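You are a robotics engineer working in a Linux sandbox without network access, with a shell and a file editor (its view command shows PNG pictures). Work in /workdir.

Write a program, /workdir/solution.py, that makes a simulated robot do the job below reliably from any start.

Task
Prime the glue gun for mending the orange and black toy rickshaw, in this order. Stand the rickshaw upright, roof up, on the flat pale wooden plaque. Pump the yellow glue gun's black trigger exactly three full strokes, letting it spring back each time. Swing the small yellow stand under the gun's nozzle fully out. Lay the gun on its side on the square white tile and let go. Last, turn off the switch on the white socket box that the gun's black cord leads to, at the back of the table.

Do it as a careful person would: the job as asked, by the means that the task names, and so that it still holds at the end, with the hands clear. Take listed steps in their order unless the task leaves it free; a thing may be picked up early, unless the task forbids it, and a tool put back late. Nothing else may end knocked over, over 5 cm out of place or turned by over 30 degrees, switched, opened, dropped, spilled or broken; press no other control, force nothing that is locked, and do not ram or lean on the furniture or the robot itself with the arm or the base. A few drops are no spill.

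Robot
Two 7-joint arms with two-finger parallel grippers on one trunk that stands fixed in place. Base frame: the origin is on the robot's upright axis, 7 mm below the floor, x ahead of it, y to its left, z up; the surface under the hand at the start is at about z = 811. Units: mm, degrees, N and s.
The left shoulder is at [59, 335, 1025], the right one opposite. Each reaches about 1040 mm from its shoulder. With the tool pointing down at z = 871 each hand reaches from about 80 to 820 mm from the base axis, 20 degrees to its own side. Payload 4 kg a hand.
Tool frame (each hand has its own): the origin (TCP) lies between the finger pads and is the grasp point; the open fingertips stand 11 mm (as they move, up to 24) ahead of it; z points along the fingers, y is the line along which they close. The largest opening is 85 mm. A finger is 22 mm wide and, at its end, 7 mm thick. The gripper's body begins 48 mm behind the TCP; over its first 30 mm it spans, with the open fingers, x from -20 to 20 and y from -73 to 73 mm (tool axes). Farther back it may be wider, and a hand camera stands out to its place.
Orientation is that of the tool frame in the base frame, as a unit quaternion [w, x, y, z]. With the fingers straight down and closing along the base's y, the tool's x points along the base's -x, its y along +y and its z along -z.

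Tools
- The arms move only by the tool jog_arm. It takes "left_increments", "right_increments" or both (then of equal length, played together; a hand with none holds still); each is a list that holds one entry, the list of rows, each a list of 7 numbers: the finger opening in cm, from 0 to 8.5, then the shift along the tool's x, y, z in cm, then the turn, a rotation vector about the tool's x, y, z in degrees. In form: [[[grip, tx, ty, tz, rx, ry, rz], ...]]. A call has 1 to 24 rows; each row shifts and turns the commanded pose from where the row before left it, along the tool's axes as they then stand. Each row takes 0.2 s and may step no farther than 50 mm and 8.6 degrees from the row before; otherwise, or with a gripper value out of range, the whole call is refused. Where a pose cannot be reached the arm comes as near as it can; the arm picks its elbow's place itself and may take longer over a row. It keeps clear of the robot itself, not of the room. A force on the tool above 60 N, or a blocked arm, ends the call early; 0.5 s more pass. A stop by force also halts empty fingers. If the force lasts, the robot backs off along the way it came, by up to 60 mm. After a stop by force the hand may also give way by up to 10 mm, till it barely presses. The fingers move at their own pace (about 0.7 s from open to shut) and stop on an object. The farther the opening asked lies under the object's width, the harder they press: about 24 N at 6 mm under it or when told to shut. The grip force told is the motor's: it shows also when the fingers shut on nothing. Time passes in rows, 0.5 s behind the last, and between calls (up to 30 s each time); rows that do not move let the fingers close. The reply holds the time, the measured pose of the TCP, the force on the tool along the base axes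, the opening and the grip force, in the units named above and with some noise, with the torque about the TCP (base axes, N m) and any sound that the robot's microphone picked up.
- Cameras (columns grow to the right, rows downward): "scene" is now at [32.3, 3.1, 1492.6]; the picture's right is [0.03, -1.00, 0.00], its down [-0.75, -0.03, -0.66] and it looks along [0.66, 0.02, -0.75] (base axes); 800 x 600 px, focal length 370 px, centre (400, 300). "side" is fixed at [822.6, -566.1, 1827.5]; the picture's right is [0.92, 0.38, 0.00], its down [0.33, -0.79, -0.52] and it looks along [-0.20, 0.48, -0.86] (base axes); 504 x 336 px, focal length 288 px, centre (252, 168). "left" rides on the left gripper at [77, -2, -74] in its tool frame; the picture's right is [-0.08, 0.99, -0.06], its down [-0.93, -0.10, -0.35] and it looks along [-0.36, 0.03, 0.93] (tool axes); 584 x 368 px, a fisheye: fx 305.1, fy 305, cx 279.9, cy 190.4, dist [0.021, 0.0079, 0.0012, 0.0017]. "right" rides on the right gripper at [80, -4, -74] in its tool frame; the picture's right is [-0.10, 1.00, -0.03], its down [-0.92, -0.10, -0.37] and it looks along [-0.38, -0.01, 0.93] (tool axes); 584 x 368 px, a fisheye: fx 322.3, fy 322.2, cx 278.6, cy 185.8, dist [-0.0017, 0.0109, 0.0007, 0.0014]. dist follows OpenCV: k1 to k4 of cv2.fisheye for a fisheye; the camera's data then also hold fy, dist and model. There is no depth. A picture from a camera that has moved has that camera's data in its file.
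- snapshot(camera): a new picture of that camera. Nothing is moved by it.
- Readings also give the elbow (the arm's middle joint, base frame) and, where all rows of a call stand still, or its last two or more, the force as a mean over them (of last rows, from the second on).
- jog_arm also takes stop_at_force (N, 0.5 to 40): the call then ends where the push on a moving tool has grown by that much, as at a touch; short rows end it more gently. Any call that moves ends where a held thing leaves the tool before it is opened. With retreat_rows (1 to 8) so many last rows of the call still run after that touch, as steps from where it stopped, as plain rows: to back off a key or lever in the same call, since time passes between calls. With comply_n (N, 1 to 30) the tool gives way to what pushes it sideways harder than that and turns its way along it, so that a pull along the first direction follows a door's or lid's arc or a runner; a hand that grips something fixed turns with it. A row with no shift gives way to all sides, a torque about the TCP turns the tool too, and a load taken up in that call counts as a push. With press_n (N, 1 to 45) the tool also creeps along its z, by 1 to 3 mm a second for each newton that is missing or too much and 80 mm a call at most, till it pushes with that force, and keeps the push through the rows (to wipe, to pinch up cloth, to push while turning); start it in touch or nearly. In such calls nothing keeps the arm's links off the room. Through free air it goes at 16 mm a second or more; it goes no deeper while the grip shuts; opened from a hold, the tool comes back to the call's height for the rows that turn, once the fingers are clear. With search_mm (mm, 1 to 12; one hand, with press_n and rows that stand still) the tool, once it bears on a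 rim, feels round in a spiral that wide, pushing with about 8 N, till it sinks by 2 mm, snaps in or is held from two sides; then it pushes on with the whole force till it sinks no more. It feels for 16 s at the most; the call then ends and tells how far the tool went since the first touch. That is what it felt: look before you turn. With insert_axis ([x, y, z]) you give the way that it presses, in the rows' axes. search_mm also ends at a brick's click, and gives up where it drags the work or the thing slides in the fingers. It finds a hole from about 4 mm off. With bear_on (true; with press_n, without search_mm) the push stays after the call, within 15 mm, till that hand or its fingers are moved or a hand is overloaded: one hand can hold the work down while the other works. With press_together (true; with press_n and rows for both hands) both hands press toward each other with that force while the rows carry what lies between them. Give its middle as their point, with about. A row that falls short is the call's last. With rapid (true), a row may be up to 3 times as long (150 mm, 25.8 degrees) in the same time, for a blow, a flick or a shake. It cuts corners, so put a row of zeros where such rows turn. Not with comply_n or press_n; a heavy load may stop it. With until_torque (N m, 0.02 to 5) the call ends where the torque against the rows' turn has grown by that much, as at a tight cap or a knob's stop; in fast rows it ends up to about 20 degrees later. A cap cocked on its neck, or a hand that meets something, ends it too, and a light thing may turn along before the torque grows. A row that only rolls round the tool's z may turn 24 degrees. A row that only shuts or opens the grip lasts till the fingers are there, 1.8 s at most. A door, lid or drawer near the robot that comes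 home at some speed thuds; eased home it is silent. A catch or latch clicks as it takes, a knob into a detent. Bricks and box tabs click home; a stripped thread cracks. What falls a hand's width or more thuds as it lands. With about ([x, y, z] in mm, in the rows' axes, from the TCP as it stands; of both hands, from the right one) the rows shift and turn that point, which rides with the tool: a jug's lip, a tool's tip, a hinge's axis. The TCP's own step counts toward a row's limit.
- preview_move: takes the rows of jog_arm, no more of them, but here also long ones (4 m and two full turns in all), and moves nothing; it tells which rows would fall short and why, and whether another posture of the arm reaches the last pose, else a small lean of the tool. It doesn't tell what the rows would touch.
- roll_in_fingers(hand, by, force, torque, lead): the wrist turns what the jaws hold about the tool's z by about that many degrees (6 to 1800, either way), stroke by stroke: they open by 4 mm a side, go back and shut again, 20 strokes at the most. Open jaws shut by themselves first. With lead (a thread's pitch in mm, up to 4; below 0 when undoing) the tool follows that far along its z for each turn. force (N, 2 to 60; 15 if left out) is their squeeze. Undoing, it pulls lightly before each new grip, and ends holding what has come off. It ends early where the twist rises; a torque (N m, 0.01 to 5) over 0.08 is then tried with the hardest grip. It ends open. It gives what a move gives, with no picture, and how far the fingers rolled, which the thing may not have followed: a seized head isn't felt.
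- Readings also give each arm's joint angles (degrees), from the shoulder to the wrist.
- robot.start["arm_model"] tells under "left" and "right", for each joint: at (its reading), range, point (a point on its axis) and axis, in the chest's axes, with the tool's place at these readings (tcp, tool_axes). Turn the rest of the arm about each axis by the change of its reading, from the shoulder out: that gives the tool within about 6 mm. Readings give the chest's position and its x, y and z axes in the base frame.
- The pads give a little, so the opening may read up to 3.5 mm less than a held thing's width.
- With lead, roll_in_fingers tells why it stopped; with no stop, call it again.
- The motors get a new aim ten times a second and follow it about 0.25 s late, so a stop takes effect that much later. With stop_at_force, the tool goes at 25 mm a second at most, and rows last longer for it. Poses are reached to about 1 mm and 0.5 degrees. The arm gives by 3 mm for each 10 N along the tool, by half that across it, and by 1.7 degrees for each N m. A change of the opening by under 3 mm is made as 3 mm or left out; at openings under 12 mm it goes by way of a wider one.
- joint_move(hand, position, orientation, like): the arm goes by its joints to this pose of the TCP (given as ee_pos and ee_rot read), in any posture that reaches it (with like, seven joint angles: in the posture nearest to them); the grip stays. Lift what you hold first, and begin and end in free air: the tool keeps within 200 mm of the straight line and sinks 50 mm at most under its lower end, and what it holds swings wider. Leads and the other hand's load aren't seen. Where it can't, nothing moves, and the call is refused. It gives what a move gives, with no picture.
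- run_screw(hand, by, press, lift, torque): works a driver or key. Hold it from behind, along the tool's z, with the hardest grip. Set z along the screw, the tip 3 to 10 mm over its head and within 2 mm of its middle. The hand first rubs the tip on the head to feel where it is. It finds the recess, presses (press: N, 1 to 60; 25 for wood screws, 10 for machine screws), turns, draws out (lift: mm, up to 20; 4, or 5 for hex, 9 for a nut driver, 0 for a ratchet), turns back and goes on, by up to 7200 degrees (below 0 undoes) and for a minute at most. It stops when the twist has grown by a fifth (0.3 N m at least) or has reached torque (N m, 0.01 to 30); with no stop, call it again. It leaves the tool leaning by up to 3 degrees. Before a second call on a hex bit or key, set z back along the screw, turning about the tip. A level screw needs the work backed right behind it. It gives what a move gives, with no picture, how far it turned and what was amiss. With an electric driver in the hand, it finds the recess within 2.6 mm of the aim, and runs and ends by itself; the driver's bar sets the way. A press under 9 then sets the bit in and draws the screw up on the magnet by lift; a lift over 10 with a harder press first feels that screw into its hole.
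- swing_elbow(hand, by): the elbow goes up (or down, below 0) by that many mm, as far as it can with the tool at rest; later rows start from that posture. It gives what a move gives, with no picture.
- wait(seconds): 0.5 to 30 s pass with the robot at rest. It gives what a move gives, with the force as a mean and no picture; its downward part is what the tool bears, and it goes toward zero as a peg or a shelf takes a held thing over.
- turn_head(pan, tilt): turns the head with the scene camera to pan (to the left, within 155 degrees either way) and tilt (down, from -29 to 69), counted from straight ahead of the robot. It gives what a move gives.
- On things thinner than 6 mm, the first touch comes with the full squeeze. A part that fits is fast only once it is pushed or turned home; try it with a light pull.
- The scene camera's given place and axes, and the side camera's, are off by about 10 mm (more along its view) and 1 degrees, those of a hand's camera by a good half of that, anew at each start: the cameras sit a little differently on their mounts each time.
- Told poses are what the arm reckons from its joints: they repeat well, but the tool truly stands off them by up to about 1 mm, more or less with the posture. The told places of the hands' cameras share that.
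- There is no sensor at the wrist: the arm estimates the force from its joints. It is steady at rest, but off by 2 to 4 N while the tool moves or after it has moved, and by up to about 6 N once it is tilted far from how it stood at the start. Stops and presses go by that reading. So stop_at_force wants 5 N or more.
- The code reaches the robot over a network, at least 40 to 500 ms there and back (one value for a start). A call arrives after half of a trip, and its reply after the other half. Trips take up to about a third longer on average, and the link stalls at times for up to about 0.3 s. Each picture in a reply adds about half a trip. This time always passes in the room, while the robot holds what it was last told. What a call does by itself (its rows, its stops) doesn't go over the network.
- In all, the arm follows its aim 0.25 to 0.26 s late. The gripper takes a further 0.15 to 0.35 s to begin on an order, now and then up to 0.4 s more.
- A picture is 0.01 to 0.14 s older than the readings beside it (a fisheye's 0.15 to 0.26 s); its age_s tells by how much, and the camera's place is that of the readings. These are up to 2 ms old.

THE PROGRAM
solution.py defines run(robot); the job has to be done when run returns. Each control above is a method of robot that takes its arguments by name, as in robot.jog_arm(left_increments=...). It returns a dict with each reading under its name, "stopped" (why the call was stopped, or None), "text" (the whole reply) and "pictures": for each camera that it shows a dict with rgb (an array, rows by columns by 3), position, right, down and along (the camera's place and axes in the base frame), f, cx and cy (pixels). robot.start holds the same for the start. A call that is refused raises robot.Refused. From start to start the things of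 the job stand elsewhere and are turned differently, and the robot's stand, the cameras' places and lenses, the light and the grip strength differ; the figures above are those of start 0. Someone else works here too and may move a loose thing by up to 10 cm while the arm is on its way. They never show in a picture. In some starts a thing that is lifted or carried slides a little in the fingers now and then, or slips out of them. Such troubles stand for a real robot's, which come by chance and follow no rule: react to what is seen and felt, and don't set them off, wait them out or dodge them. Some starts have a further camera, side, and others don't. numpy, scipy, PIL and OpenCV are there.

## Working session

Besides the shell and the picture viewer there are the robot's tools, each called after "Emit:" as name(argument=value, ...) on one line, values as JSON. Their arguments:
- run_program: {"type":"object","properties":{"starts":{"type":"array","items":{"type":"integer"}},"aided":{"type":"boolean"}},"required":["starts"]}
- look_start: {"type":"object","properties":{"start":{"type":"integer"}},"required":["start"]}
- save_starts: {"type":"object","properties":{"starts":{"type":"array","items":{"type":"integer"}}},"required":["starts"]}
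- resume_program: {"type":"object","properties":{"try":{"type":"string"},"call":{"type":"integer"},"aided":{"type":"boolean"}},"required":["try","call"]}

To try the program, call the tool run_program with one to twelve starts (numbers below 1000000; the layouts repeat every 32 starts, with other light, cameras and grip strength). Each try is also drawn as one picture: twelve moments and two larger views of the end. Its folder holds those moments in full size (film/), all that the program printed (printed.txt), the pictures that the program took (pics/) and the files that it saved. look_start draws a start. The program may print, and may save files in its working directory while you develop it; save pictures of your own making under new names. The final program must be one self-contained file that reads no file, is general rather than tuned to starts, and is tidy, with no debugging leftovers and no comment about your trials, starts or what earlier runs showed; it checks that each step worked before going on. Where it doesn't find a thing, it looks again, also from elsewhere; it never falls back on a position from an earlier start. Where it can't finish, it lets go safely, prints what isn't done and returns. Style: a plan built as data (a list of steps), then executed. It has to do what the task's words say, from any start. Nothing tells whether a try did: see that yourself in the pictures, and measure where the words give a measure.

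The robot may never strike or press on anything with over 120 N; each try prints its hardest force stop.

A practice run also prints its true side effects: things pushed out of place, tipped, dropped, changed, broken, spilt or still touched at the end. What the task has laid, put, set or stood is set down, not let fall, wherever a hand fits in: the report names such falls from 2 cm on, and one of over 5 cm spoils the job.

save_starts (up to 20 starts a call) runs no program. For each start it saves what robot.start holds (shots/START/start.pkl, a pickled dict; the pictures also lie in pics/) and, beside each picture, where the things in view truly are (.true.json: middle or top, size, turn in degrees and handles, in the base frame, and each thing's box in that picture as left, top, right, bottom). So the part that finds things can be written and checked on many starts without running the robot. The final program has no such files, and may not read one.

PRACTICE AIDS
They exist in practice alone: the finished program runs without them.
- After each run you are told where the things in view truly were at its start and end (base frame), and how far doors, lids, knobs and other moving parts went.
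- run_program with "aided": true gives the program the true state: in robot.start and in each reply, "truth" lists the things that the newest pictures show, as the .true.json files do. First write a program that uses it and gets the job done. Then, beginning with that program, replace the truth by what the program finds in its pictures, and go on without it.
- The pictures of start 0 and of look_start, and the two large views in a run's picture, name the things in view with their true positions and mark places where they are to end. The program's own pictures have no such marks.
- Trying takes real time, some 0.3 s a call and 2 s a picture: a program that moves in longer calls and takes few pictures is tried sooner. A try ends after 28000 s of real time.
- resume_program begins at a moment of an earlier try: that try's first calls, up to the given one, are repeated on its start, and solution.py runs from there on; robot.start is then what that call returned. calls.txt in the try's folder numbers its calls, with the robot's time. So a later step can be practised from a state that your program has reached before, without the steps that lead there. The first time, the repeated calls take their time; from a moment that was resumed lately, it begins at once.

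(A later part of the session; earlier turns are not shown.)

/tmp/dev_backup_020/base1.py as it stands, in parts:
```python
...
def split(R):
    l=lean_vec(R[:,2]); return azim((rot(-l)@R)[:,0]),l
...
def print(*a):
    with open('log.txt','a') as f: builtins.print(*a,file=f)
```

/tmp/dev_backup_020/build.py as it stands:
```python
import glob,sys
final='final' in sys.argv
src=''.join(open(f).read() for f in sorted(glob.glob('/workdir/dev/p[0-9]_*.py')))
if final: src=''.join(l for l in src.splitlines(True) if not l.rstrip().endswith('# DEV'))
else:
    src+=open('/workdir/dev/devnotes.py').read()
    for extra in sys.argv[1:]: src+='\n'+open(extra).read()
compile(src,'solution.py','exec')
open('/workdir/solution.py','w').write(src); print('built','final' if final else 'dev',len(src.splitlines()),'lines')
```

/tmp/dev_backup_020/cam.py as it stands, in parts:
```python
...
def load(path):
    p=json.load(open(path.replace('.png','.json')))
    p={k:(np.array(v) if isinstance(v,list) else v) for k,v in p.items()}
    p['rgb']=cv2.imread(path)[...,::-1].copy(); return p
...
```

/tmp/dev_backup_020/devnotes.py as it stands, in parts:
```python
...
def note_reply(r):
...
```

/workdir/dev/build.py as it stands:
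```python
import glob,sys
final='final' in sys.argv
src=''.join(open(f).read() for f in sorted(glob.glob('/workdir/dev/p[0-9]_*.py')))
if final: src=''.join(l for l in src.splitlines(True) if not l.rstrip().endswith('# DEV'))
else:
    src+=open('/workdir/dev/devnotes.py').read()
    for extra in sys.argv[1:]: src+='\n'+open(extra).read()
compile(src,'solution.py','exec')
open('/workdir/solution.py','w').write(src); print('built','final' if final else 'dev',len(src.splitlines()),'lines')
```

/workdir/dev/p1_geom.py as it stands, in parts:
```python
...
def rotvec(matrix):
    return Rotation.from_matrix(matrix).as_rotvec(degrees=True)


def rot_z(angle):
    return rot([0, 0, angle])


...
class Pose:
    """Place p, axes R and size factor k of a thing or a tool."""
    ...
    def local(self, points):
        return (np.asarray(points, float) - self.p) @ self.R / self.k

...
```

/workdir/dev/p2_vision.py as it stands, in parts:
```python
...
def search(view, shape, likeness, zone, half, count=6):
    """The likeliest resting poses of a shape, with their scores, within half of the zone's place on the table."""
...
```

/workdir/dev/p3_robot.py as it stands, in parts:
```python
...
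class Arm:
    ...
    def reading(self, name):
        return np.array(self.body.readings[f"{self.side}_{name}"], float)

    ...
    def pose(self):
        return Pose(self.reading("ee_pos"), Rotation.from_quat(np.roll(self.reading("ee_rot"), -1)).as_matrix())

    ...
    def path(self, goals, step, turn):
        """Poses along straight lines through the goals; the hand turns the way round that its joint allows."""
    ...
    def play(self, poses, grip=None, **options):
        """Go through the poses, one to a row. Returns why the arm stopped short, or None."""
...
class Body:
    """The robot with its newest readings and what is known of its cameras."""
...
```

Emit:
run_program(starts=[8,10,11,12,13,14], aided=true)

```text
start 8: the program ran to its end; ended at 337 s after 170 calls; force stops 0; side effects: tile was pushed out of place; picture: runs/022_start8/film.png
truly, at the start (base frame, mm): toy rickshaw middle [927.0, 282.0, 775.0], turned 173.0 degrees; wooden plaque middle [696.0, 343.0, 752.0], turned -4.0 degrees; glue gun trigger middle [848.0, -1.0, 766.0], slid to -0.0 (shut 0.0, open 14.0); glue gun stand middle [907.0, -51.0, 775.0], turned to 0.0 degrees (shut 0.0, open 80.0); glue gun middle [870.0, 2.0, 767.0], turned -31.0 degrees; ceramic tile middle [527.0, 53.0, 749.0], turned 116.0 degrees; socket switch middle [806.0, -524.0, 795.0], turned to 10.0 degrees (shut -10.0, open 10.0); clay pot middle [616.0, -275.0, 779.0], turned -129.0 degrees; glue gun cord middle [651.0, -163.0, 752.0]; front axle middle [667.0, -183.0, 758.0], turned to 0.0 degrees (shut 0.0, open 360.0); toy truck middle [682.0, -154.0, 770.0], turned -117.0 degrees; rear axle middle [697.0, -123.0, 758.0], turned to 0.0 degrees (shut 0.0, open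 360.0)
truly, at the end (base frame, mm): toy rickshaw middle [696.0, 343.0, 787.0], turned 176.0 degrees; wooden plaque middle [696.0, 343.0, 752.0], turned -4.0 degrees; glue gun trigger middle [592.0, 63.0, 763.0], slid to -0.0 (shut 0.0, open 14.0); glue gun stand middle [573.0, 0.0, 764.0], turned to 80.0 degrees (shut 0.0, open 80.0); glue gun middle [605.0, 45.0, 762.0], turned -93.0 degrees; ceramic tile middle [465.0, 37.0, 749.0], turned 88.0 degrees; socket switch middle [806.0, -524.0, 795.0], turned to 10.0 degrees (shut -10.0, open 10.0); gift card middle [503.0, -622.0, 806.0], its own corners [[507.0, -550.0, 805.0], [437.0, -651.0, 805.0], [498.0, -694.0, 805.0], [568.0, -591.0, 805.0]], 100% lying open
truly, parts that move: glue gun trigger slides from 0 (shut) to 14 (open) mm: -0 at the start, -0 to 13.7 on the way, -0 at the end; glue gun stand turns from 0 (shut) to 80 (open) degrees: 0 at the start, 0 to 80 on the way, 80 at the end; socket switch turns from -10 (shut) to 10 (open) degrees: 10 at the start, 10 to 10 on the way, 10 at the end; front axle turns from 0 (shut) to 360 (open) degrees: 0 at the start, 0 to 0 on the way, 0 at the end; rear axle turns from 0 (shut) to 360 (open) degrees: 0 at the start, 0 to 0 on the way, 0 at the end
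pump the trigger three full strokes: the left hand stopped on its way: stopped in row 6 (left hand): the held thing left the tool; the commanded pose is now the measured one
pump the trigger three full strokes: the left hand stopped on its way: stopped in row 3 (left hand): the held thing left the tool; the commanded pose is now the measured one
lay the glue gun on the tile: the check failed
lay the glue gun on the tile: the left hand stopped on its way: stopped in row 6 (left hand): the held thing left the tool; the commanded pose is now the measured one
lay the glue gun on the tile: the glue gun is out of reach
lay the glue gun on the tile: the glue gun is out of reach
lay the glue gun on the tile: the glue gun is out of reach
lay the glue gun on the tile: the glue gun is out of reach
Not done: lay the glue gun on the tile; turn off the switch on the socket box

start 10: the program ran to its end; ended at 380 s after 199 calls; force stops 0; side effects: tile hangs over the edge; picture: runs/022_start10/film.png
truly, at the start (base frame, mm): toy rickshaw middle [959.0, 329.0, 838.0], turned -81.0 degrees; wooden plaque middle [829.0, 427.0, 813.0], turned 5.0 degrees; glue gun trigger middle [859.0, 10.0, 828.0], slid to -0.0 (shut 0.0, open 15.0); glue gun stand middle [922.0, -43.0, 838.0], turned to 0.0 degrees (shut 0.0, open 80.0); glue gun middle [882.0, 14.0, 829.0], turned -31.0 degrees; ceramic tile middle [551.0, 159.0, 810.0], turned 109.0 degrees; socket switch middle [817.0, -551.0, 859.0], turned to 10.0 degrees (shut -10.0, open 10.0); clay pot middle [611.0, -285.0, 842.0], turned -128.0 degrees; front axle middle [666.0, -186.0, 819.0], turned to 0.0 degrees (shut 0.0, open 360.0); toy truck middle [681.0, -155.0, 832.0], turned -116.0 degrees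; glue gun cord middle [661.0, -190.0, 813.0]; rear axle middle [697.0, -122.0, 819.0], turned to 0.0 degrees (shut 0.0, open 360.0)
truly, at the end (base frame, mm): toy rickshaw middle [830.0, 430.0, 850.0], turned 3.0 degrees; wooden plaque middle [829.0, 427.0, 813.0], turned 5.0 degrees; glue gun trigger middle [508.0, 187.0, 828.0], slid to -0.0 (shut 0.0, open 15.0); glue gun stand middle [504.0, 117.0, 828.0], turned to 80.0 degrees (shut 0.0, open 80.0); glue gun middle [526.0, 172.0, 827.0], turned -80.0 degrees; ceramic tile middle [491.0, 184.0, 810.0], turned 106.0 degrees; socket switch middle [816.0, -551.0, 859.0], turned to -10.0 degrees (shut -10.0, open 10.0); gift card middle [491.0, -658.0, 871.0], its own corners [[496.0, -581.0, 869.0], [421.0, -691.0, 869.0], [487.0, -736.0, 869.0], [561.0, -626.0, 869.0]], 100% lying open
truly, parts that move: glue gun trigger slides from 0 (shut) to 15 (open) mm: -0 at the start, -0 to 14.7 on the way, -0 at the end; glue gun stand turns from 0 (shut) to 80 (open) degrees: 0 at the start, 0 to 80 on the way, 80 at the end; socket switch turns from -10 (shut) to 10 (open) degrees: 10 at the start, -10 to 10 on the way, -10 at the end; front axle turns from 0 (shut) to 360 (open) degrees: 0 at the start, 0 to 0 on the way, 0 at the end; rear axle turns from 0 (shut) to 360 (open) degrees: 0 at the start, 0 to 0 on the way, 0 at the end; spray bottle trigger turns from 0 (shut) to 20 (open) degrees: -0 at the start, -0 to -0 on the way, -0 at the end
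pump the trigger three full strokes: the glue gun is out of reach
All steps done.

start 11: the program ran to its end; ended at 258 s after 143 calls; force stops 0; side effects: none; picture: runs/022_start11/film.png
truly, at the start (base frame, mm): toy rickshaw middle [506.0, 430.0, 743.0], turned 89.0 degrees; wooden plaque middle [369.0, 543.0, 720.0], turned -87.0 degrees; glue gun trigger middle [605.0, 93.0, 734.0], slid to -0.0 (shut 0.0, open 13.0); glue gun stand middle [679.0, 96.0, 743.0], turned to 0.0 degrees (shut 0.0, open 80.0); glue gun middle [618.0, 109.0, 735.0], turned 12.0 degrees; ceramic tile middle [309.0, 71.0, 718.0], turned -170.0 degrees; socket switch middle [921.0, -305.0, 762.0], turned to 10.0 degrees (shut -10.0, open 10.0); toy truck middle [588.0, -126.0, 738.0], turned -73.0 degrees; rear axle middle [579.0, -94.0, 726.0], turned to 0.0 degrees (shut 0.0, open 360.0); front axle middle [597.0, -156.0, 726.0], turned to 0.0 degrees (shut 0.0, open 360.0); glue gun cord middle [615.0, -166.0, 720.0]; clay pot middle [622.0, -255.0, 747.0], turned -85.0 degrees; clay saucer middle [701.0, 78.0, 720.0], turned -85.0 degrees; yellow paint jar middle [673.0, 151.0, 732.0], turned -145.0 degrees; toy wheel middle [669.0, 282.0, 717.0], turned -85.0 degrees; toy wheel middle [679.0, 298.0, 717.0], turned -60.0 degrees
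truly, at the end (base frame, mm): toy rickshaw middle [370.0, 542.0, 754.0], turned 93.0 degrees; wooden plaque middle [369.0, 543.0, 720.0], turned -87.0 degrees; glue gun trigger middle [319.0, 73.0, 734.0], slid to -0.0 (shut 0.0, open 13.0); glue gun stand middle [288.0, 17.0, 734.0], turned to 80.0 degrees (shut 0.0, open 80.0); glue gun middle [328.0, 53.0, 733.0], turned -105.0 degrees; ceramic tile middle [309.0, 71.0, 718.0], turned -170.0 degrees; socket switch middle [919.0, -305.0, 762.0], turned to -10.0 degrees (shut -10.0, open 10.0)
truly, parts that move: glue gun trigger slides from 0 (shut) to 13 (open) mm: -0 at the start, -0 to 13.2 on the way, -0 at the end; glue gun stand turns from 0 (shut) to 80 (open) degrees: 0 at the start, 0 to 80 on the way, 80 at the end; socket switch turns from -10 (shut) to 10 (open) degrees: 10 at the start, -10 to 10 on the way, -10 at the end; rear axle turns from 0 (shut) to 360 (open) degrees: 0 at the start, 0 to 0 on the way, 0 at the end; front axle turns from 0 (shut) to 360 (open) degrees: 0 at the start, 0 to 0 on the way, 0 at the end; spray bottle trigger turns from 0 (shut) to 20 (open) degrees: -0 at the start, -0 to -0 on the way, -0 at the end
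All steps done.

start 12: the program ran to its end; ended at 328 s after 184 calls; force stops 0; side effects: tile was pushed out of place; tile hangs over the edge; picture: runs/022_start12/film.png
truly, at the start (base frame, mm): toy rickshaw middle [463.0, 517.0, 736.0], turned -99.0 degrees; wooden plaque middle [319.0, 190.0, 713.0], turned -117.0 degrees; glue gun trigger middle [570.0, 38.0, 727.0], slid to -0.0 (shut 0.0, open 13.0); glue gun stand middle [643.0, 35.0, 735.0], turned to 0.0 degrees (shut 0.0, open 80.0); glue gun middle [584.0, 53.0, 728.0], turned 7.0 degrees; ceramic tile middle [316.0, -13.0, 711.0], turned -147.0 degrees; socket switch middle [845.0, -374.0, 754.0], turned to 10.0 degrees (shut -10.0, open 10.0); toy truck middle [536.0, -173.0, 731.0], turned -78.0 degrees; rear axle middle [530.0, -141.0, 719.0], turned to 0.0 degrees (shut 0.0, open 360.0); front axle middle [543.0, -203.0, 719.0], turned to 0.0 degrees (shut 0.0, open 360.0); glue gun cord middle [526.0, -204.0, 714.0]; clay pot middle [559.0, -301.0, 740.0], turned -90.0 degrees; clay saucer middle [662.0, 16.0, 714.0], turned -90.0 degrees; toy wheel middle [647.0, 216.0, 710.0], turned -90.0 degrees; toy wheel middle [658.0, 231.0, 711.0], turned -65.0 degrees; bead bowl middle [794.0, -182.0, 727.0], turned -90.0 degrees
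truly, at the end (base frame, mm): toy rickshaw middle [320.0, 188.0, 747.0], turned -116.0 degrees; wooden plaque middle [319.0, 190.0, 713.0], turned -117.0 degrees; glue gun trigger middle [264.0, -40.0, 727.0], slid to -0.0 (shut 0.0, open 13.0); glue gun stand middle [250.0, -100.0, 727.0], turned to 80.0 degrees (shut 0.0, open 80.0); glue gun middle [278.0, -56.0, 725.0], turned -89.0 degrees; ceramic tile middle [233.0, -42.0, 711.0], turned -179.0 degrees; socket switch middle [844.0, -374.0, 754.0], turned to -10.0 degrees (shut -10.0, open 10.0)
truly, parts that move: glue gun trigger slides from 0 (shut) to 13 (open) mm: -0 at the start, -0 to 12.9 on the way, -0 at the end; glue gun stand turns from 0 (shut) to 80 (open) degrees: 0 at the start, 0 to 80 on the way, 80 at the end; socket switch turns from -10 (shut) to 10 (open) degrees: 10 at the start, -10 to 10 on the way, -10 at the end; rear axle turns from 0 (shut) to 360 (open) degrees: 0 at the start, 0 to 0 on the way, 0 at the end; front axle turns from 0 (shut) to 360 (open) degrees: 0 at the start, 0 to 0 on the way, 0 at the end; steel box lid turns from 0 (shut) to 105 (open) degrees: -0 at the start, -0 to -0 on the way, -0 at the end; spray bottle trigger turns from 0 (shut) to 20 (open) degrees: -0 at the start, -0 to -0 on the way, -0 at the end
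lay the glue gun on the tile: the check failed
lay the glue gun on the tile: the check failed
All steps done.

start 13: the program ran to its end; ended at 379 s after 173 calls; force stops 0; side effects: none; picture: runs/022_start13/film.png
truly, at the start (base frame, mm): toy rickshaw middle [533.0, 347.0, 852.0], turned -160.0 degrees; wooden plaque middle [289.0, 631.0, 826.0], turned -96.0 degrees; glue gun trigger middle [611.0, 110.0, 841.0], slid to -0.0 (shut 0.0, open 15.0); glue gun stand middle [695.0, 111.0, 851.0], turned to 0.0 degrees (shut 0.0, open 80.0); glue gun middle [627.0, 128.0, 843.0], turned 10.0 degrees; ceramic tile middle [270.0, -111.0, 823.0], turned -14.0 degrees; socket switch middle [953.0, -352.0, 873.0], turned to 10.0 degrees (shut -10.0, open 10.0); toy truck middle [584.0, -137.0, 846.0], turned -75.0 degrees; rear axle middle [574.0, -100.0, 832.0], turned to 0.0 degrees (shut 0.0, open 360.0); front axle middle [593.0, -170.0, 832.0], turned to 0.0 degrees (shut 0.0, open 360.0); glue gun cord middle [608.0, -181.0, 826.0]; clay pot middle [617.0, -283.0, 856.0], turned -87.0 degrees; yellow paint jar middle [690.0, 174.0, 840.0], turned -147.0 degrees; red paint jar middle [697.0, 208.0, 840.0], turned -115.0 degrees; clay saucer middle [719.0, 90.0, 826.0], turned -87.0 degrees; toy wheel middle [690.0, 322.0, 822.0], turned -87.0 degrees
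truly, at the end (base frame, mm): toy rickshaw middle [405.0, 571.0, 846.0], turned -98.0 degrees; wooden plaque middle [289.0, 631.0, 826.0], turned -96.0 degrees; glue gun trigger middle [611.0, 110.0, 841.0], slid to -0.0 (shut 0.0, open 15.0); glue gun stand middle [695.0, 111.0, 851.0], turned to 0.0 degrees (shut 0.0, open 80.0); glue gun middle [627.0, 128.0, 843.0], turned 10.0 degrees; ceramic tile middle [270.0, -111.0, 823.0], turned -14.0 degrees; socket switch middle [953.0, -352.0, 873.0], turned to 10.0 degrees (shut -10.0, open 10.0)
truly, parts that move: glue gun trigger slides from 0 (shut) to 15 (open) mm: -0 at the start, -0 to -0 on the way, -0 at the end; glue gun stand turns from 0 (shut) to 80 (open) degrees: 0 at the start, 0 to 0 on the way, 0 at the end; socket switch turns from -10 (shut) to 10 (open) degrees: 10 at the start, 10 to 10 on the way, 10 at the end; rear axle turns from 0 (shut) to 360 (open) degrees: 0 at the start, 0 to 0 on the way, 0 at the end; front axle turns from 0 (shut) to 360 (open) degrees: 0 at the start, 0 to 0 on the way, 0 at the end; spray bottle trigger turns from 0 (shut) to 20 (open) degrees: -0 at the start, -0 to -0 on the way, -0 at the end
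stand the rickshaw on the plaque: the robot refused jog_arm: row 1 steps farther than a row can; nothing moved
stand the rickshaw on the plaque: the rickshaw is not in sight
stand the rickshaw on the plaque: the rickshaw is not in sight
stand the rickshaw on the plaque: the rickshaw is not in sight
stand the rickshaw on the plaque: the rickshaw is not in sight
stand the rickshaw on the plaque: the rickshaw is not in sight
Not done: stand the rickshaw on the plaque; pump the trigger three full strokes; swing the stand fully out; lay the glue gun on the tile; turn off the switch on the socket box

start 14: the program ran to its end; ended at 299 s after 155 calls; force stops 1, the hardest at 60 N; side effects: none; picture: runs/022_start14/film.png
truly, at the start (base frame, mm): toy rickshaw middle [538.0, 421.0, 733.0], turned -123.0 degrees; wooden plaque middle [355.0, 335.0, 711.0], turned -11.0 degrees; glue gun trigger middle [618.0, 85.0, 725.0], slid to -0.0 (shut 0.0, open 13.0); glue gun stand middle [690.0, 85.0, 733.0], turned to 0.0 degrees (shut 0.0, open 80.0); glue gun middle [631.0, 101.0, 726.0], turned 9.0 degrees; ceramic tile middle [333.0, 76.0, 709.0], turned -121.0 degrees; socket switch middle [905.0, -319.0, 752.0], turned to 10.0 degrees (shut -10.0, open 10.0); toy truck middle [590.0, -127.0, 729.0], turned -77.0 degrees; front axle middle [597.0, -156.0, 717.0], turned to 0.0 degrees (shut 0.0, open 360.0); clay pot middle [616.0, -254.0, 737.0], turned -89.0 degrees; glue gun cord middle [598.0, -162.0, 712.0]; rear axle middle [582.0, -95.0, 717.0], turned to 0.0 degrees (shut 0.0, open 360.0); toy wheel middle [690.0, 266.0, 708.0], turned -89.0 degrees; clay saucer middle [711.0, 66.0, 712.0], turned -89.0 degrees; red paint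 jar middle [693.0, 168.0, 723.0], turned -117.0 degrees; toy wheel middle [700.0, 281.0, 708.0], turned -64.0 degrees
truly, at the end (base frame, mm): toy rickshaw middle [354.0, 336.0, 745.0], turned 167.0 degrees; wooden plaque middle [355.0, 335.0, 711.0], turned -11.0 degrees; glue gun trigger middle [344.0, 75.0, 727.0], slid to -0.0 (shut 0.0, open 13.0); glue gun stand middle [317.0, 19.0, 726.0], turned to 80.0 degrees (shut 0.0, open 80.0); glue gun middle [354.0, 56.0, 727.0], turned -102.0 degrees; ceramic tile middle [333.0, 76.0, 709.0], turned -121.0 degrees; socket switch middle [903.0, -319.0, 752.0], turned to -10.0 degrees (shut -10.0, open 10.0)
truly, parts that move: glue gun trigger slides from 0 (shut) to 13 (open) mm: -0 at the start, -0 to 8.7 on the way, -0 at the end; glue gun stand turns from 0 (shut) to 80 (open) degrees: 0 at the start, 0 to 80 on the way, 80 at the end; socket switch turns from -10 (shut) to 10 (open) degrees: 10 at the start, -10 to 10 on the way, -10 at the end; front axle turns from 0 (shut) to 360 (open) degrees: 0 at the start, 0 to 0 on the way, 0 at the end; rear axle turns from 0 (shut) to 360 (open) degrees: 0 at the start, 0 to 0 on the way, 0 at the end; spray bottle trigger turns from 0 (shut) to 20 (open) degrees: -0 at the start, -0 to -0 on the way, -0 at the end
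All steps done.
```

```bash
cd /workdir && cat > dev/sec.sh <<'E'
#!/bin/bash
# sec.sh RUN FROM_T TO_T : log lines in a time window
awk -v a=$2 -v b=$3 '$1>=a && $1<=b' /workdir/runs/$1/log.txt | grep -v ' view ' | sed 's/ {.*//; s/  */ /g; s/\[ /[/g; s/ \]/]/g; s/\. / /g; s/\.\]/]/g; s/stopped in row [0-9]* ([a-z]* hand): //; s/glue gun/gun/; s/toy rickshaw/toy/; s/ceramic //; s/ k [01].[0-9]*//' | cut -c2-${4:-125}
E
chmod +x dev/sec.sh; grep '=====' runs/022_start14/log.txt | head -4; t=$(grep '===== pump' runs/022_start14/log.txt | awk '{print $1}'); dev/sec.sh 022_start14 $t 175 | head -48
```

```text
   0.0 ===== find the things on the table
  81.9 ===== stand the rickshaw on the plaque
 110.0 ===== pump the trigger three full strokes
 200.7 ===== swing the stand fully out
110.0 mv l [372 324 891] h -12 l 3 err 1.1 0.1 F [0.3 -0.9 -0.7] w 66.3 0.1 q [123, 44, -14] 
110.0 FOLLOW rickshaw 0.98 [355.2 335.8 748.2] yaw 167.4 tilt 3.4 ERR [1.2 -0.2 3.2] 0.4
110.0 FOLLOW plaque 1.0 [353.6 336.9 711.9] yaw 168.8 tilt 0.0 ERR [-1.4 1.9 0.9] -0.2
110.0 ===== pump the trigger three full strokes
114.6 mv l [584 85 855] h -81 l 6 err 1.4 0.3 F [-0.5 -0.5 -1.4] w 76.5 0.0 q [80, 62, 24] 
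114.6 FOLLOW gun 0.95 [631.5 101 726.3] yaw 9.0 tilt 6.0 ERR [0.5 -0 0.3] -0.0 1.8
117.6 mv l [593 86 778] h -81 l 6 err 1.4 0.5 F [-0.6 -0.4 -1.6] w 76.5 0.1 q [81, 54, 22] 
117.6 FOLLOW gun 0.96 [631.2 100.7 728.2] yaw 8.8 tilt 6.5 ERR [0.2 -0.3 2.2] -0.2 1.0
121.5 mv l [600 83 728] h -81 l 6 err 1.1 0.4 F [0 -0.4 -0.9] w 76.5 0.0 q [80, 50, 20] 
122.7 mv l [600 84 730] h -81 l 7 err 1.4 0.4 F [0.4 -0.9 -1.2] w 76.5 0.1 q [80, 50, 19] 
124.4 TRUE gun trigger 2.9
124.4 mv l [596 82 733] h -81 l 7 err 1.5 0.3 F [0.2 0.2 1.6] w 64.3 16.4 q [81, 51, 18] 
125.8 TRUE gun [630.0, 102.0, 734.0] 9.0 6
125.8 mv l [594 82 741] h -81 l 6 err 1.5 0.6 F [-0.3 -1.1 -3] w 64.3 16.3 q [81, 52, 19] 
127.5 TRUE gun trigger 5.5
127.5 mv l [594 84 741] h -81 l 6 err 1.1 0.3 F [0.3 0.1 -3.4] w 61.5 26.5 q [81, 52, 19] 
129.3 TRUE gun trigger 8.4
129.3 heard: click
138.4 STROKE 1 66.55 24.0 [0.2 -0.1 -3.3]
140.2 TRUE gun trigger 2.8
140.2 TRUE gun [631.0, 102.0, 726.0] 8.0 7
140.2 mv l [595 83 742] h -81 l 6 err 1.3 0.2 F [-0.8 -0.5 2] w 62.9 17.4 q [81, 52, 19] 
141.4 mv l [596 82 742] h -81 l 6 err 8.8 0.3 F [-2.8 -0.1 15.2] w 62.9 17.7 q [80, 52, 19] 
143.5 TRUE gun trigger -0.0
143.5 mv l [596 82 742] h -81 l 6 err 0.2 0.2 F [0.2 -0.3 -2.3] w 76.5 0.2 q [80, 52, 19] 
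145.3 FOLLOW gun 0.93 [630.5 101.1 726.2] yaw 7.7 tilt 6.2 ERR [-0.5 0.1 1.2] 0.7 1.2
147.1 mv l [596 85 723] h -83 l 6 err 4.8 0.4 F [-2.7 -0.7 9.3] w 77.9 4.4 q [82, 49, 21] 
148.3 mv l [597 85 724] h -82 l 6 err 3.9 0.2 F [-2.3 -0.1 4.3] w 77.2 2.8 q [81, 49, 21] 
150.0 TRUE gun trigger 2.9
150.0 mv l [596 85 729] h -83 l 7 err 1.8 0.7 F [-1.4 -0.3 -0.6] w 64.3 16.4 q [82, 48, 20] 
151.2 TRUE gun [630.0, 102.0, 737.0] 8.0 5
151.2 mv l [594 84 741] h -82 l 6 err 0.8 0.7 F [-0.4 -1.7 -3.1] w 64.3 16.2 q [81, 51, 21] 
153.0 TRUE gun trigger 5.6
153.0 mv l [594 84 740] h -82 l 6 err 0.4 0.4 F [-1.5 -0.7 -3.5] w 61.5 26.4 q [82, 50, 21] 
154.8 TRUE gun trigger 8.2
154.8 heard: click
163.8 STROKE 2 66.55 23.7 [-1.5 -0.1 -3.2]
166.0 TRUE gun trigger 2.9
166.0 TRUE gun [630.0, 101.0, 725.0] 7.0 6
166.0 mv l [593 84 742] h -82 l 6 err 1.3 0.0 F [-1.8 0.2 0.9] w 63.2 16.3 q [82, 50, 21] 
167.2 mv l [596 84 742] h -83 l 6 err 9.1 0.4 F [-4.2 1.9 13.9] w 63.2 15.8 q [81, 51, 22] 
169.7 TRUE gun trigger -0.0
169.7 mv l [595 84 742] h -83 l 6 err 0.3 0.2 F [-1.2 -0.4 -1.9] w 76.5 0.0 q [81, 51, 22] 
171.5 FOLLOW gun 0.95 [630.3 100.7 725.5] yaw 6.7 tilt 5.4 ERR [0.3 -0.3 0.5] 0.7 1.5
173.2 mv l [596 86 723] h -83 l 5 err 5.0 0.5 F [-3.3 0.6 7.7] w 77.9 4.0 q [80, 49, 24] 
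174.4 mv l [596 85 723] h -84 l 5 err 4.6 0.3 F [-2.7 -1 1.9] w 77.2 1.7 q [80, 49, 24] 
```

```bash
cd /workdir && python3 - <<'E'
import glob,re
for d in sorted(glob.glob('runs/02[12]_start*'))+sorted(glob.glob('runs/013_start[46]')):
    L=open(d+'/log.txt').read().split('\n'); out=[]; pos=0; on=False
    for l in L:
        m=re.search(r'TRUE glue gun trigger ([-\d.]+)',l)
        if m: pos=float(m.group(1)); on=True
        m=re.search(r' mv l .* w ([\d.]+) ([\d.]+) q',l)
        if m and on: out.append((pos,float(m.group(1)),float(m.group(2))))
        if 'STROKE' in l: out.append(l.split()[3:5]); break
    print(d[5:],out)
E
grep -rh "side effects\|stroke" runs/00[3-6]*/printed.txt | head; ls runs/022_start14; t=$(grep '===== turn' runs/022_start14/log.txt | awk '{print $1}'); dev/sec.sh 022_start14 $t 400 | tail -18
```

```text
021_start1 [(4.5, 71.6, 29.9), (4.5, 71.2, 26.0), (14.7, 61.2, 75.3), ['61.7', '74.8']]
021_start3 [(3.5, 72.5, 20.1), (3.5, 72.2, 18.6), (13.7, 62.4, 44.7), ['61.74', '53.7']]
021_start5 [(5.0, 65.5, 31.4), (5.0, 65.2, 28.0), (13.6, 57.1, 83.2), ['62.72', '83.7']]
021_start7 [(5.5, 64.0, 15.1), (5.5, 64.0, 13.5), (13.4, 56.3, 79.8), ['62.24', '79.9']]
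021_start8 [(4.3, 67.2, 30.3), (5.9, 65.3, 20.1), (11.4, 60.1, 34.5), ['63.03', '44.2']]
021_start9 [(5.3, 63.7, 34.2), (6.0, 62.6, 28.3), (13.1, 55.6, 76.0), ['63.1', '75.1']]
022_start10 [(4.7, 71.8, 24.7), (4.7, 71.8, 19.6), (10.5, 66.1, 37.8), ['63.3', '33.6']]
022_start11 [(4.7, 64.8, 25.0), (6.2, 63.2, 17.0), (12.4, 56.8, 30.3), ['62.66', '36.8']]
022_start12 [(6.4, 60.8, 19.7), (-0.0, 68.5, 0.1), (11.6, 55.2, 42.6), ['61.78', '49.7']]
022_start13 []
022_start14 [(2.9, 64.3, 16.4), (2.9, 64.3, 16.3), (5.5, 61.5, 26.5), ['66.55', '24.0']]
022_start8 [(5.3, 65.7, 24.6), (5.3, 65.7, 20.2), (11.7, 59.1, 39.7), ['62.55', '39.7']]
013_start4 [(13.6, 57.2, 52.4), ['62.76', '53.0']]
013_start6 [(15.0, 62.8, 97.2), ['62.64', '97.3']]
calls.txt
film
film.png
log.txt
pics
printed.txt
solution.py
views.pkl
272.2 SOCKET 0.76 [903.6 -316.6 751.8] yaw 1.2 tilt 0.0 ERR [-0.4 2.4 4.8] -0.5
274.2 mv r [797 -299 846] h 3 l 40 err 0.6 0.3 F [0.1 0.8 0.5] w 85.3 0.1 q [85, 15, -62] 
274.2 SOCKET 0.76 [903.8 -316.8 750.5] yaw 1.4 tilt 0.0 ERR [-0.2 2.2 3.5] -0.3
277.0 mv r [797 -299 846] h 3 l 40 err 0.5 0.1 F [0.1 0.7 0.5] w 0.0 22.9 q [85, 15, -62] 
279.2 mv r [885 -317 799] h 1 l 40 err 0.9 0.1 F [1.5 0.9 -0.6] w 0.0 22.5 q [63, 24, -44] 
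282.1 mv r [884 -318 785] h 1 l 40 err 9.4 0.1 F [0.4 1.2 0.5] w 0.0 19.3 q [63, 22, -46] the force on the tool changed by a
283.8 mv r [884 -318 785] h 1 l 41 err 6.1 0.6 F [4 0.8 3.5] w 0.0 19.2 q [64, 21, -48] 
285.4 mv r [883 -318 785] h 1 l 41 err 4.9 0.2 F [3.2 0.6 7.8] w 0.0 19.3 q [65, 20, -49] 
287.0 mv r [883 -318 784] h 1 l 41 err 5.2 0.5 F [3.8 1.7 11.5] w 0.0 19.1 q [65, 19, -51] 
288.4 TRUE socket switch -10.0
288.4 heard: click
288.4 mv r [879 -318 779] h 1 l 41 err 2.4 0.6 F [-0.2 0.5 -0.3] w 0.0 19.4 q [66, 19, -51] the force on the tool passed its
290.0 mv r [889 -318 813] h 1 l 41 err 0.7 0.1 F [0.7 -0.2 -0.9] w 0.0 23.4 q [63, 24, -44] 
291.2 mv r [872 -318 835] h 1 l 40 err 0.9 0.4 F [-0.1 -0.5 0.6] w 0.0 22.8 q [67, 25, -44] 
293.2 mv r [806 -299 847] h 3 l 40 err 0.8 0.3 F [0.6 -1.4 -0.8] w 85.3 0.0 q [83, 17, -58] 
293.2 LAMP 0.56 0.76
298.1 mv r [301 -464 1128] h 30 l 10 err 3.9 0.5 F [-0.8 -0.3 -0.1] w 85.3 0.0 q [102, 90, 19] 
299.3 mv r [300 -460 1130] h 30 l 10 err 0.5 0.3 F [-0.6 -0.9 0.6] w 85.3 0.1 q [102, 90, 19] 
```

```bash
cd /workdir && cat > dev/sw.py <<'E'
import glob,re,sys,numpy as np
for d in sys.argv[1:]:
    T=open(d+'/log.txt').read()
    if 'SOCKET' not in T: continue
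    L=T[T.rindex('SOCKET'):].split('\n')
    n=[float(x) for x in re.findall(r'-?\d+\.?\d*',L[0])]; p=np.array(n[1:4])-n[6:9]+[0,0,3.5]; yaw=np.radians(n[4]); o=[]
    for l in L:
        if 'LAMP' in l: break
        if 'click' in l: o.append('CLICK')
        m=re.search(r'mv \w \[(.*?)\] h (\S+) l (\S+) .* F \[(.*?)\]',l)
        if m:
            t=np.array(m[1].split(),float)-p; a=np.radians(float(m[3])); F=np.array(m[4].split(),float)
            x=t[0]*np.cos(yaw)+t[1]*np.sin(yaw)+24.9*np.sin(a)-11*np.cos(a); z=t[2]-24.9*np.cos(a)-11*np.sin(a)
            if z<14: o.append(f'({x:.0f},{z:.0f} F{F[0]:.0f},{F[2]:.0f})'+('STOP' if 'passed' in l else ''))
    print(d[5:],o[0],'..',*o[-3:])
E
python3 dev/sw.py runs/02[12]_start*; echo; dev/sec.sh 022_start13 70 135 | tail -32
```

```text
021_start1 (-16,8 F1,2) .. (-17,8 F8,18) CLICK (-24,-2 F-2,15)
021_start3 (-13,8 F1,2) .. (-16,8 F6,19) CLICK (-22,1 F-4,4)STOP
021_start5 CLICK .. CLICK (-15,1 F1,3)
021_start7 (-12,6 F-0,6) .. (-13,6 F6,17) CLICK (-16,1 F5,19)
021_start9 (-13,7 F-0,0) .. (-16,6 F6,9) CLICK (-22,-3 F0,9)
022_start10 (-16,7 F-2,4) .. (-16,6 F-2,8) CLICK (-18,1 F-5,7)
022_start11 (-13,6 F1,2) .. (-14,7 F4,13) CLICK (-17,0 F1,14)
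022_start12 CLICK .. CLICK (-12,5 F-0,-0)
022_start14 (-12,8 F0,0) .. (-13,7 F4,12) CLICK (-17,2 F-0,-0)STOP

91.8 locate rickshaw left [0.83, 0.71, 0.11, 0.09, 0.04, 0.05]
91.8 SEEK rickshaw [533.4 347.6 850.3] yaw -160.2 tilt 4.2 ERR [0.4 0.6 -1.7] -0.2
91.8 ===== stand the rickshaw on the plaque
94.7 mv l [560 346 996] h 20 l 4 err 0.6 0.1 F [-0.2 0.1 -1.3] w 75.3 0.0 q [75, 97, 23] 
94.7 FOLLOW rickshaw 0.99 [535.2 347.6 852.9] yaw -160.3 tilt 3.2 ERR [2.2 0.6 0.9] -0.3
97.3 mv l [557 352 920] h 20 l 3 err 0.7 0.2 F [-1.2 -2.1 -1.2] w 75.3 0.0 q [85, 88, 28] 
97.3 FOLLOW rickshaw 1.0 [534.6 347.5 852.4] yaw -160.2 tilt 3.2 ERR [1.6 0.5 0.4] -0.2
101.1 mv l [557 355 868] h 20 l 3 err 1.2 0.2 F [-0.6 -0.2 0.1] w 75.3 0.1 q [89, 83, 31] 
102.8 mv l [557 355 869] h 20 l 3 err 0.2 0.0 F [-0.6 -0.2 0.4] w 53.7 25.7 q [89, 83, 31] 
104.1 TRUE toy [533.0, 347.0, 879.0] -161.0 5
104.1 mv l [557 354 896] h 20 l 3 err 0.2 0.1 F [0.3 -0.9 -0.2] w 53.7 25.5 q [87, 86, 30] 
109.1 TRUE toy [329.0, 581.0, 878.0] -107.0 5
109.1 mv l [338 605 895] h 73 l 4 err 66.9 10.8 F [0.9 0.2 -1.3] w 53.7 26.0 q [107, 82, 28] 
109.1 TROUBLE the robot refused jog_arm: row 1 steps farther than a row can; nothing moved
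110.8 TRUE toy [330.0, 582.0, 867.0] -108.0 6
110.8 mv l [339 605 884] h 73 l 5 err 11.7 0.6 F [-1.3 0.1 0.9] w 53.7 25.5 q [108, 79, 28] 
113.1 TRUE toy [333.0, 582.0, 863.0] -108.0 6
113.1 mv l [341 606 881] h 73 l 4 err 18.7 0.7 F [-0.8 -0.9 3.2] w 53.7 25.1 q [108, 83, 31] the force on the tool changed b
114.9 TRUE toy [339.0, 582.0, 862.0] -107.0 14
114.9 mv l [342 605 878] h 73 l 4 err 2.6 0.1 F [-0.7 0.2 -1] w 72.9 0.0 q [108, 83, 31] 
117.1 TRUE toy [405.0, 571.0, 846.0] -98.0 90
117.1 mv l [350 600 1007] h 73 l 4 err 0.7 0.0 F [-0.8 -0.8 -1.2] w 72.9 0.0 q [95, 95, 22] 
117.1 ===== stand the rickshaw on the plaque
118.3 mv l [350 601 1010] h 73 l 5 err 0.2 0.3 F [-1 0.2 -2.3] w 75.6 0.1 q [93, 96, 22] 
118.3 FOLLOW rickshaw 0.03 [343.9 580.5 864.6] yaw -108.8 tilt 4.4 ERR [-61.1 9.5 18.6] -10.8
118.3 locate rickshaw left [0.12, 0.08, 0.02, 0.02, 0.0, 0.0]
118.3 locate rickshaw scene []
118.3 -> None
124.1 mv l [299 460 1130] h -30 l 10 err 1.0 0.4 F [-0.3 -1.2 0.1] w 85.2 0.0 q [102, 89, 98] 
124.1 locate rickshaw scene [0.31, 0.39, 0.06, 0.07, 0.08, 0.1]
127.6 locate rickshaw scene [0.29, 0.3, 0.07, 0.06, 0.07, 0.1]
131.3 locate rickshaw scene [0.3, 0.36, 0.06, 0.05, 0.08, 0.09]
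```

```bash
cd /workdir && grep -n -E ' 10[4-9]\.|11[01]\.' runs/022_start13/calls.txt | cut -c1-300 | head; head -3 runs/022_start13/calls.txt | cut -c1-200; ls runs/022_start13/film; grep -h ' mv ' runs/02[12]_*/log.txt | grep -v stopped | awk '{for(i=1;i<=NF;i++) if($i=="err" && $(i+1)>10) print}' | sed 's/  */ /g' | cut -c1-130 | head -20
```

```text
46:46 104.1 s jog_arm
47:47 109.1 s jog_arm
48:48 110.8 s jog_arm
1 5.5 s jog_arm
2 11.0 s jog_arm
3 12.5 s turn_head
00_0s.png
01_35s.png
02_64s.png
03_95s.png
04_124s.png
05_170s.png
06_185s.png
07_232s.png
08_284s.png
09_334s.png
10_341s.png
11_379s.png
 232.1 mv r [ 852. -493. 890.] h -3 l 40 err 13.2 1.0 F [ 0.6 -1. 1.3] w 0.0 54.1 q [64, 35, -27] 
 236.5 mv r [ 833. -446. 813.] h -4 l 40 err 24.8 2.1 F [ 2. -2.1 0.6] w 0.0 57.8 q [75, 17, -48] 
 231.5 mv l [753. 96. 799.] h -132 l 1 err 24.3 26.1 F [-0.2 2. -3.8] w 35.6 44.7 q [3, 94, 112] 
 232.6 mv l [754. 97. 800.] h -134 l 1 err 22.8 23.7 F [-0.1 0.9 -3.5] w 35.6 44.4 q [3, 94, 115] 
 319.5 mv r [719. 3. 955.] h 54 l 19 err 10.8 0.3 F [ 0.4 0.1 -1.5] w 0.0 30.3 q [3, 99, 30] 
 249.8 mv r [ 900. -306. 808.] h 4 l 40 err 14.1 1.2 F [ 1.9 -1.8 1. ] w 0.0 33.5 q [58, 27, -35] 
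 109.1 mv l [338. 605. 895.] h 73 l 4 err 66.9 10.8 F [ 0.9 0.2 -1.3] w 53.7 26.0 q [107, 82, 28] 
 110.8 mv l [339. 605. 884.] h 73 l 5 err 11.7 0.6 F [-1.3 0.1 0.9] w 53.7 25.5 q [108, 79, 28] 
```

```bash
cd /workdir && cat > dev/x_short.py <<'E'
def run(robot):
    body=Body(robot); note_reply(robot.start); hand=body.left; hand.grip=36.5; body.headroom=990
    def rec(): print(hand.pose.p, hand.reading('joint angles'), hand.reading('elbow'), [l for l in body.readings['text'].split('\n') if not l.startswith(('left_','right_','chest','head','time'))])
    rec()
    goal=Pose(np.array([293,654,896.]),rot_z(64)@hand.pose.R)
    P=hand.path([goal],18,6)
    hand.play(P[:14]); rec()
    rows=lambda part:[[float(value) for value in (hand.grip / 10, *(a.local(b.p) / 10), *rotvec(a.R.T @ b.R))] for a, b in zip([hand.pose, *part], part)]
    print(robot.preview_move(left_increments=[rows(P[14:])])['text'])
    hand.play(P[14:]); rec()
    hand.play(hand.path([goal],18,6)); rec()
E
python3 dev/build.py dev/x_short.py
```

```text
built dev 1389 lines
```

Emit:
resume_program(try="022_start13", call=46, aided=true)

```text
start 13: the program ran to its end; ended at 111 s after 4 calls; force stops 0; side effects: rickshaw is still touched; picture: runs/023_start13/film.png
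truly, at the start (base frame, mm): toy rickshaw middle [533.0, 347.0, 852.0], turned -160.0 degrees; wooden plaque middle [289.0, 631.0, 826.0], turned -96.0 degrees; glue gun trigger middle [611.0, 110.0, 841.0], slid to -0.0 (shut 0.0, open 15.0); glue gun stand middle [695.0, 111.0, 851.0], turned to 0.0 degrees (shut 0.0, open 80.0); glue gun middle [627.0, 128.0, 843.0], turned 10.0 degrees; ceramic tile middle [270.0, -111.0, 823.0], turned -14.0 degrees; socket switch middle [953.0, -352.0, 873.0], turned to 10.0 degrees (shut -10.0, open 10.0); toy truck middle [584.0, -137.0, 846.0], turned -75.0 degrees; rear axle middle [574.0, -100.0, 832.0], turned to 0.0 degrees (shut 0.0, open 360.0); front axle middle [593.0, -170.0, 832.0], turned to 0.0 degrees (shut 0.0, open 360.0); glue gun cord middle [608.0, -181.0, 826.0]; clay pot middle [617.0, -283.0, 856.0], turned -87.0 degrees; yellow paint jar middle [690.0, 174.0, 840.0], turned -147.0 degrees; red paint jar middle [697.0, 208.0, 840.0], turned -115.0 degrees; clay saucer middle [719.0, 90.0, 826.0], turned -87.0 degrees; toy wheel middle [690.0, 322.0, 822.0], turned -87.0 degrees
truly, at the end (base frame, mm): toy rickshaw middle [331.0, 581.0, 879.0], turned -108.0 degrees; wooden plaque middle [289.0, 631.0, 826.0], turned -96.0 degrees; glue gun trigger middle [611.0, 110.0, 841.0], slid to -0.0 (shut 0.0, open 15.0); glue gun stand middle [695.0, 111.0, 851.0], turned to 0.0 degrees (shut 0.0, open 80.0); glue gun middle [627.0, 128.0, 843.0], turned 10.0 degrees; ceramic tile middle [270.0, -111.0, 823.0], turned -14.0 degrees; socket switch middle [953.0, -352.0, 873.0], turned to 10.0 degrees (shut -10.0, open 10.0); sponge middle [422.0, 810.0, 837.0]; mixing cup middle [757.0, 718.0, 837.0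], turned -139.0 degrees; sanding block middle [477.0, 1017.0, 835.0], turned -93.0 degrees
truly, parts that move: glue gun trigger slides from 0 (shut) to 15 (open) mm: -0 at the start, -0 to -0 on the way, -0 at the end; glue gun stand turns from 0 (shut) to 80 (open) degrees: 0 at the start, 0 to 0 on the way, 0 at the end; socket switch turns from -10 (shut) to 10 (open) degrees: 10 at the start, 10 to 10 on the way, 10 at the end; rear axle turns from 0 (shut) to 360 (open) degrees: 0 at the start, 0 to 0 on the way, 0 at the end; front axle turns from 0 (shut) to 360 (open) degrees: 0 at the start, 0 to 0 on the way, 0 at the end
[557.  354.5 895.8] [-143.9  -60.9  -94.3   87.2  -58.4   85.5   29.6] [ 351.8  102.1 1224. ] ["left joints allow a turn about the tool's z of: [180.0, -210.0]"]
[396.  536.7 897. ] [-163.   -57.2  -86.7  107.1  -55.7   81.6   30.4] [ 398.   215.2 1247.1] ["left joints allow a turn about the tool's z of: [170.0, -220.0]"]
left hand would fall short: row 6, 7, 8, 9 (row 6: joint 1 at its end (1 is at the shoulder); short by 16.0 mm and 3.0 degrees; another posture of the arm reaches the last pose)
[339.1 603.7 896.5] [-175.3  -57.7  -86.   107.6  -55.7   81.8   29.7] [ 416.9  289.2 1243.9] ['left hand out of reach, approached as far as the arm can: row 6 (row 6: joint 1 at its end (1 is at the shoulder); short by 16.0 mm and 3.0 degrees)', "left joints allow a turn about the tool's z of: [150.0, -200.0]"]
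[338.9 604.8 896.2] [-175.5  -57.8  -86.1  107.5  -55.7   81.8   29.7] [ 417.2  290.9 1244. ] ['left hand out of reach, approached as far as the arm can: row 1 (row 1: joint 1 at its end (1 is at the shoulder); short by 17.0 mm and 3.0 degrees)', "left joints allow a turn about the tool's z of: [150.0, -200.0]"]
```

```bash
cd /workdir && python3 - <<'E'
import pickle,numpy as np
np.set_printoptions(precision=0,suppress=True,linewidth=200)
for s in range(22):
    st=pickle.load(open(f'/workdir/shots/{s}/start.pkl','rb'))
    print(s,*[np.array(st[k]).round().astype(int) for k in('left_joint angles','right_joint angles','left_ee_pos')])
m=st['arm_model']
for side in ('left','right'):
    for j in m[side]['joints'] if 'joints' in m[side] else m[side]: print(side,j)
    break
E
```

```text
0 [-10  19 -48  86  14  81 142] [ 11  20 -26  80   8  82 144] [ 430  164 1069]
1 [-12  27 -45  78  19  82 148] [-28  15 -62  83  13  89 147] [ 503  206 1052]
2 [-22  26 -49  89  20  74 150] [ -6  29 -41  75  19  83 146] [ 484  247 1010]
3 [-36  23 -83  81  23  96 137] [  6  21 -33  84  11  79 141] [ 406  216 1138]
4 [-10  31 -48  78  23  81 143] [-34  38 -78  87  37  85 135] [ 512  181 1032]
5 [  13   25   29   86  -12   72 -162] [  2  34 -36  77  20  76 142] [525 378 998]
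6 [115 -25  88  86  25  95 155] [ 40  13   0  76   0  92 140] [ 423  342 1128]
7 [-36  32 -74  86  31  85 142] [-15  20 -54  88  16  80 140] [ 474  266 1053]
8 [ -39    6    6   98   -1   77 -136] [-18  19 -55  88  16  81 142] [ 312  570 1061]
9 [  21   24   40   92  -16   70 -158] [  3  34 -34  78  19  74 142] [499 380 991]
10 [ -9  12 -37  84   7  86 152] [  5  17 -29  78   8  87 146] [ 417  194 1106]
11 [-17  15 -28  91   7  76 168] [  6  36 -34  76  20  74 140] [ 457  294 1046]
12 [-47  33 -81  94  33  82 142] [ -8  32 -45  80  22  77 142] [ 449  306 1030]
13 [-39  21 -80  85  21  91 140] [ 12  21 -26  77   9  84 142] [ 403  221 1120]
14 [-15  20 -34  88  11  76 160] [ -6  34 -42  84  24  71 140] [ 477  261 1038]
15 [-12  30 -43  88  21  70 146] [-12  32 -48  84  24  74 142] [503 207 976]
16 [  19   36   55   78  -29   81 -145] [  0  33 -39  77  21  77 141] [ 554  433 1004]
17 [-26  42 -58  81  36  76 146] [ 13  38 -27  72  17  74 140] [560 282 957]
18 [-57  31 -91  88  31  92 147] [ 36   9  -1  80   0  92 143] [ 425  339 1093]
19 [-26  20 -44  92  14  74 160] [ 20  23 -21  70   8  88 141] [ 462  287 1030]
20 [-38  31 -78  80  30  92 144] [  8  18 -29  72   9  92 144] [ 469  276 1097]
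21 [  24   17   53   81  -13   89 -152] [ 41  15  -2  75   1  90 137] [ 460  427 1109]
left at
left range
left point
left axis
left slides
left tcp
left tool_axes
```

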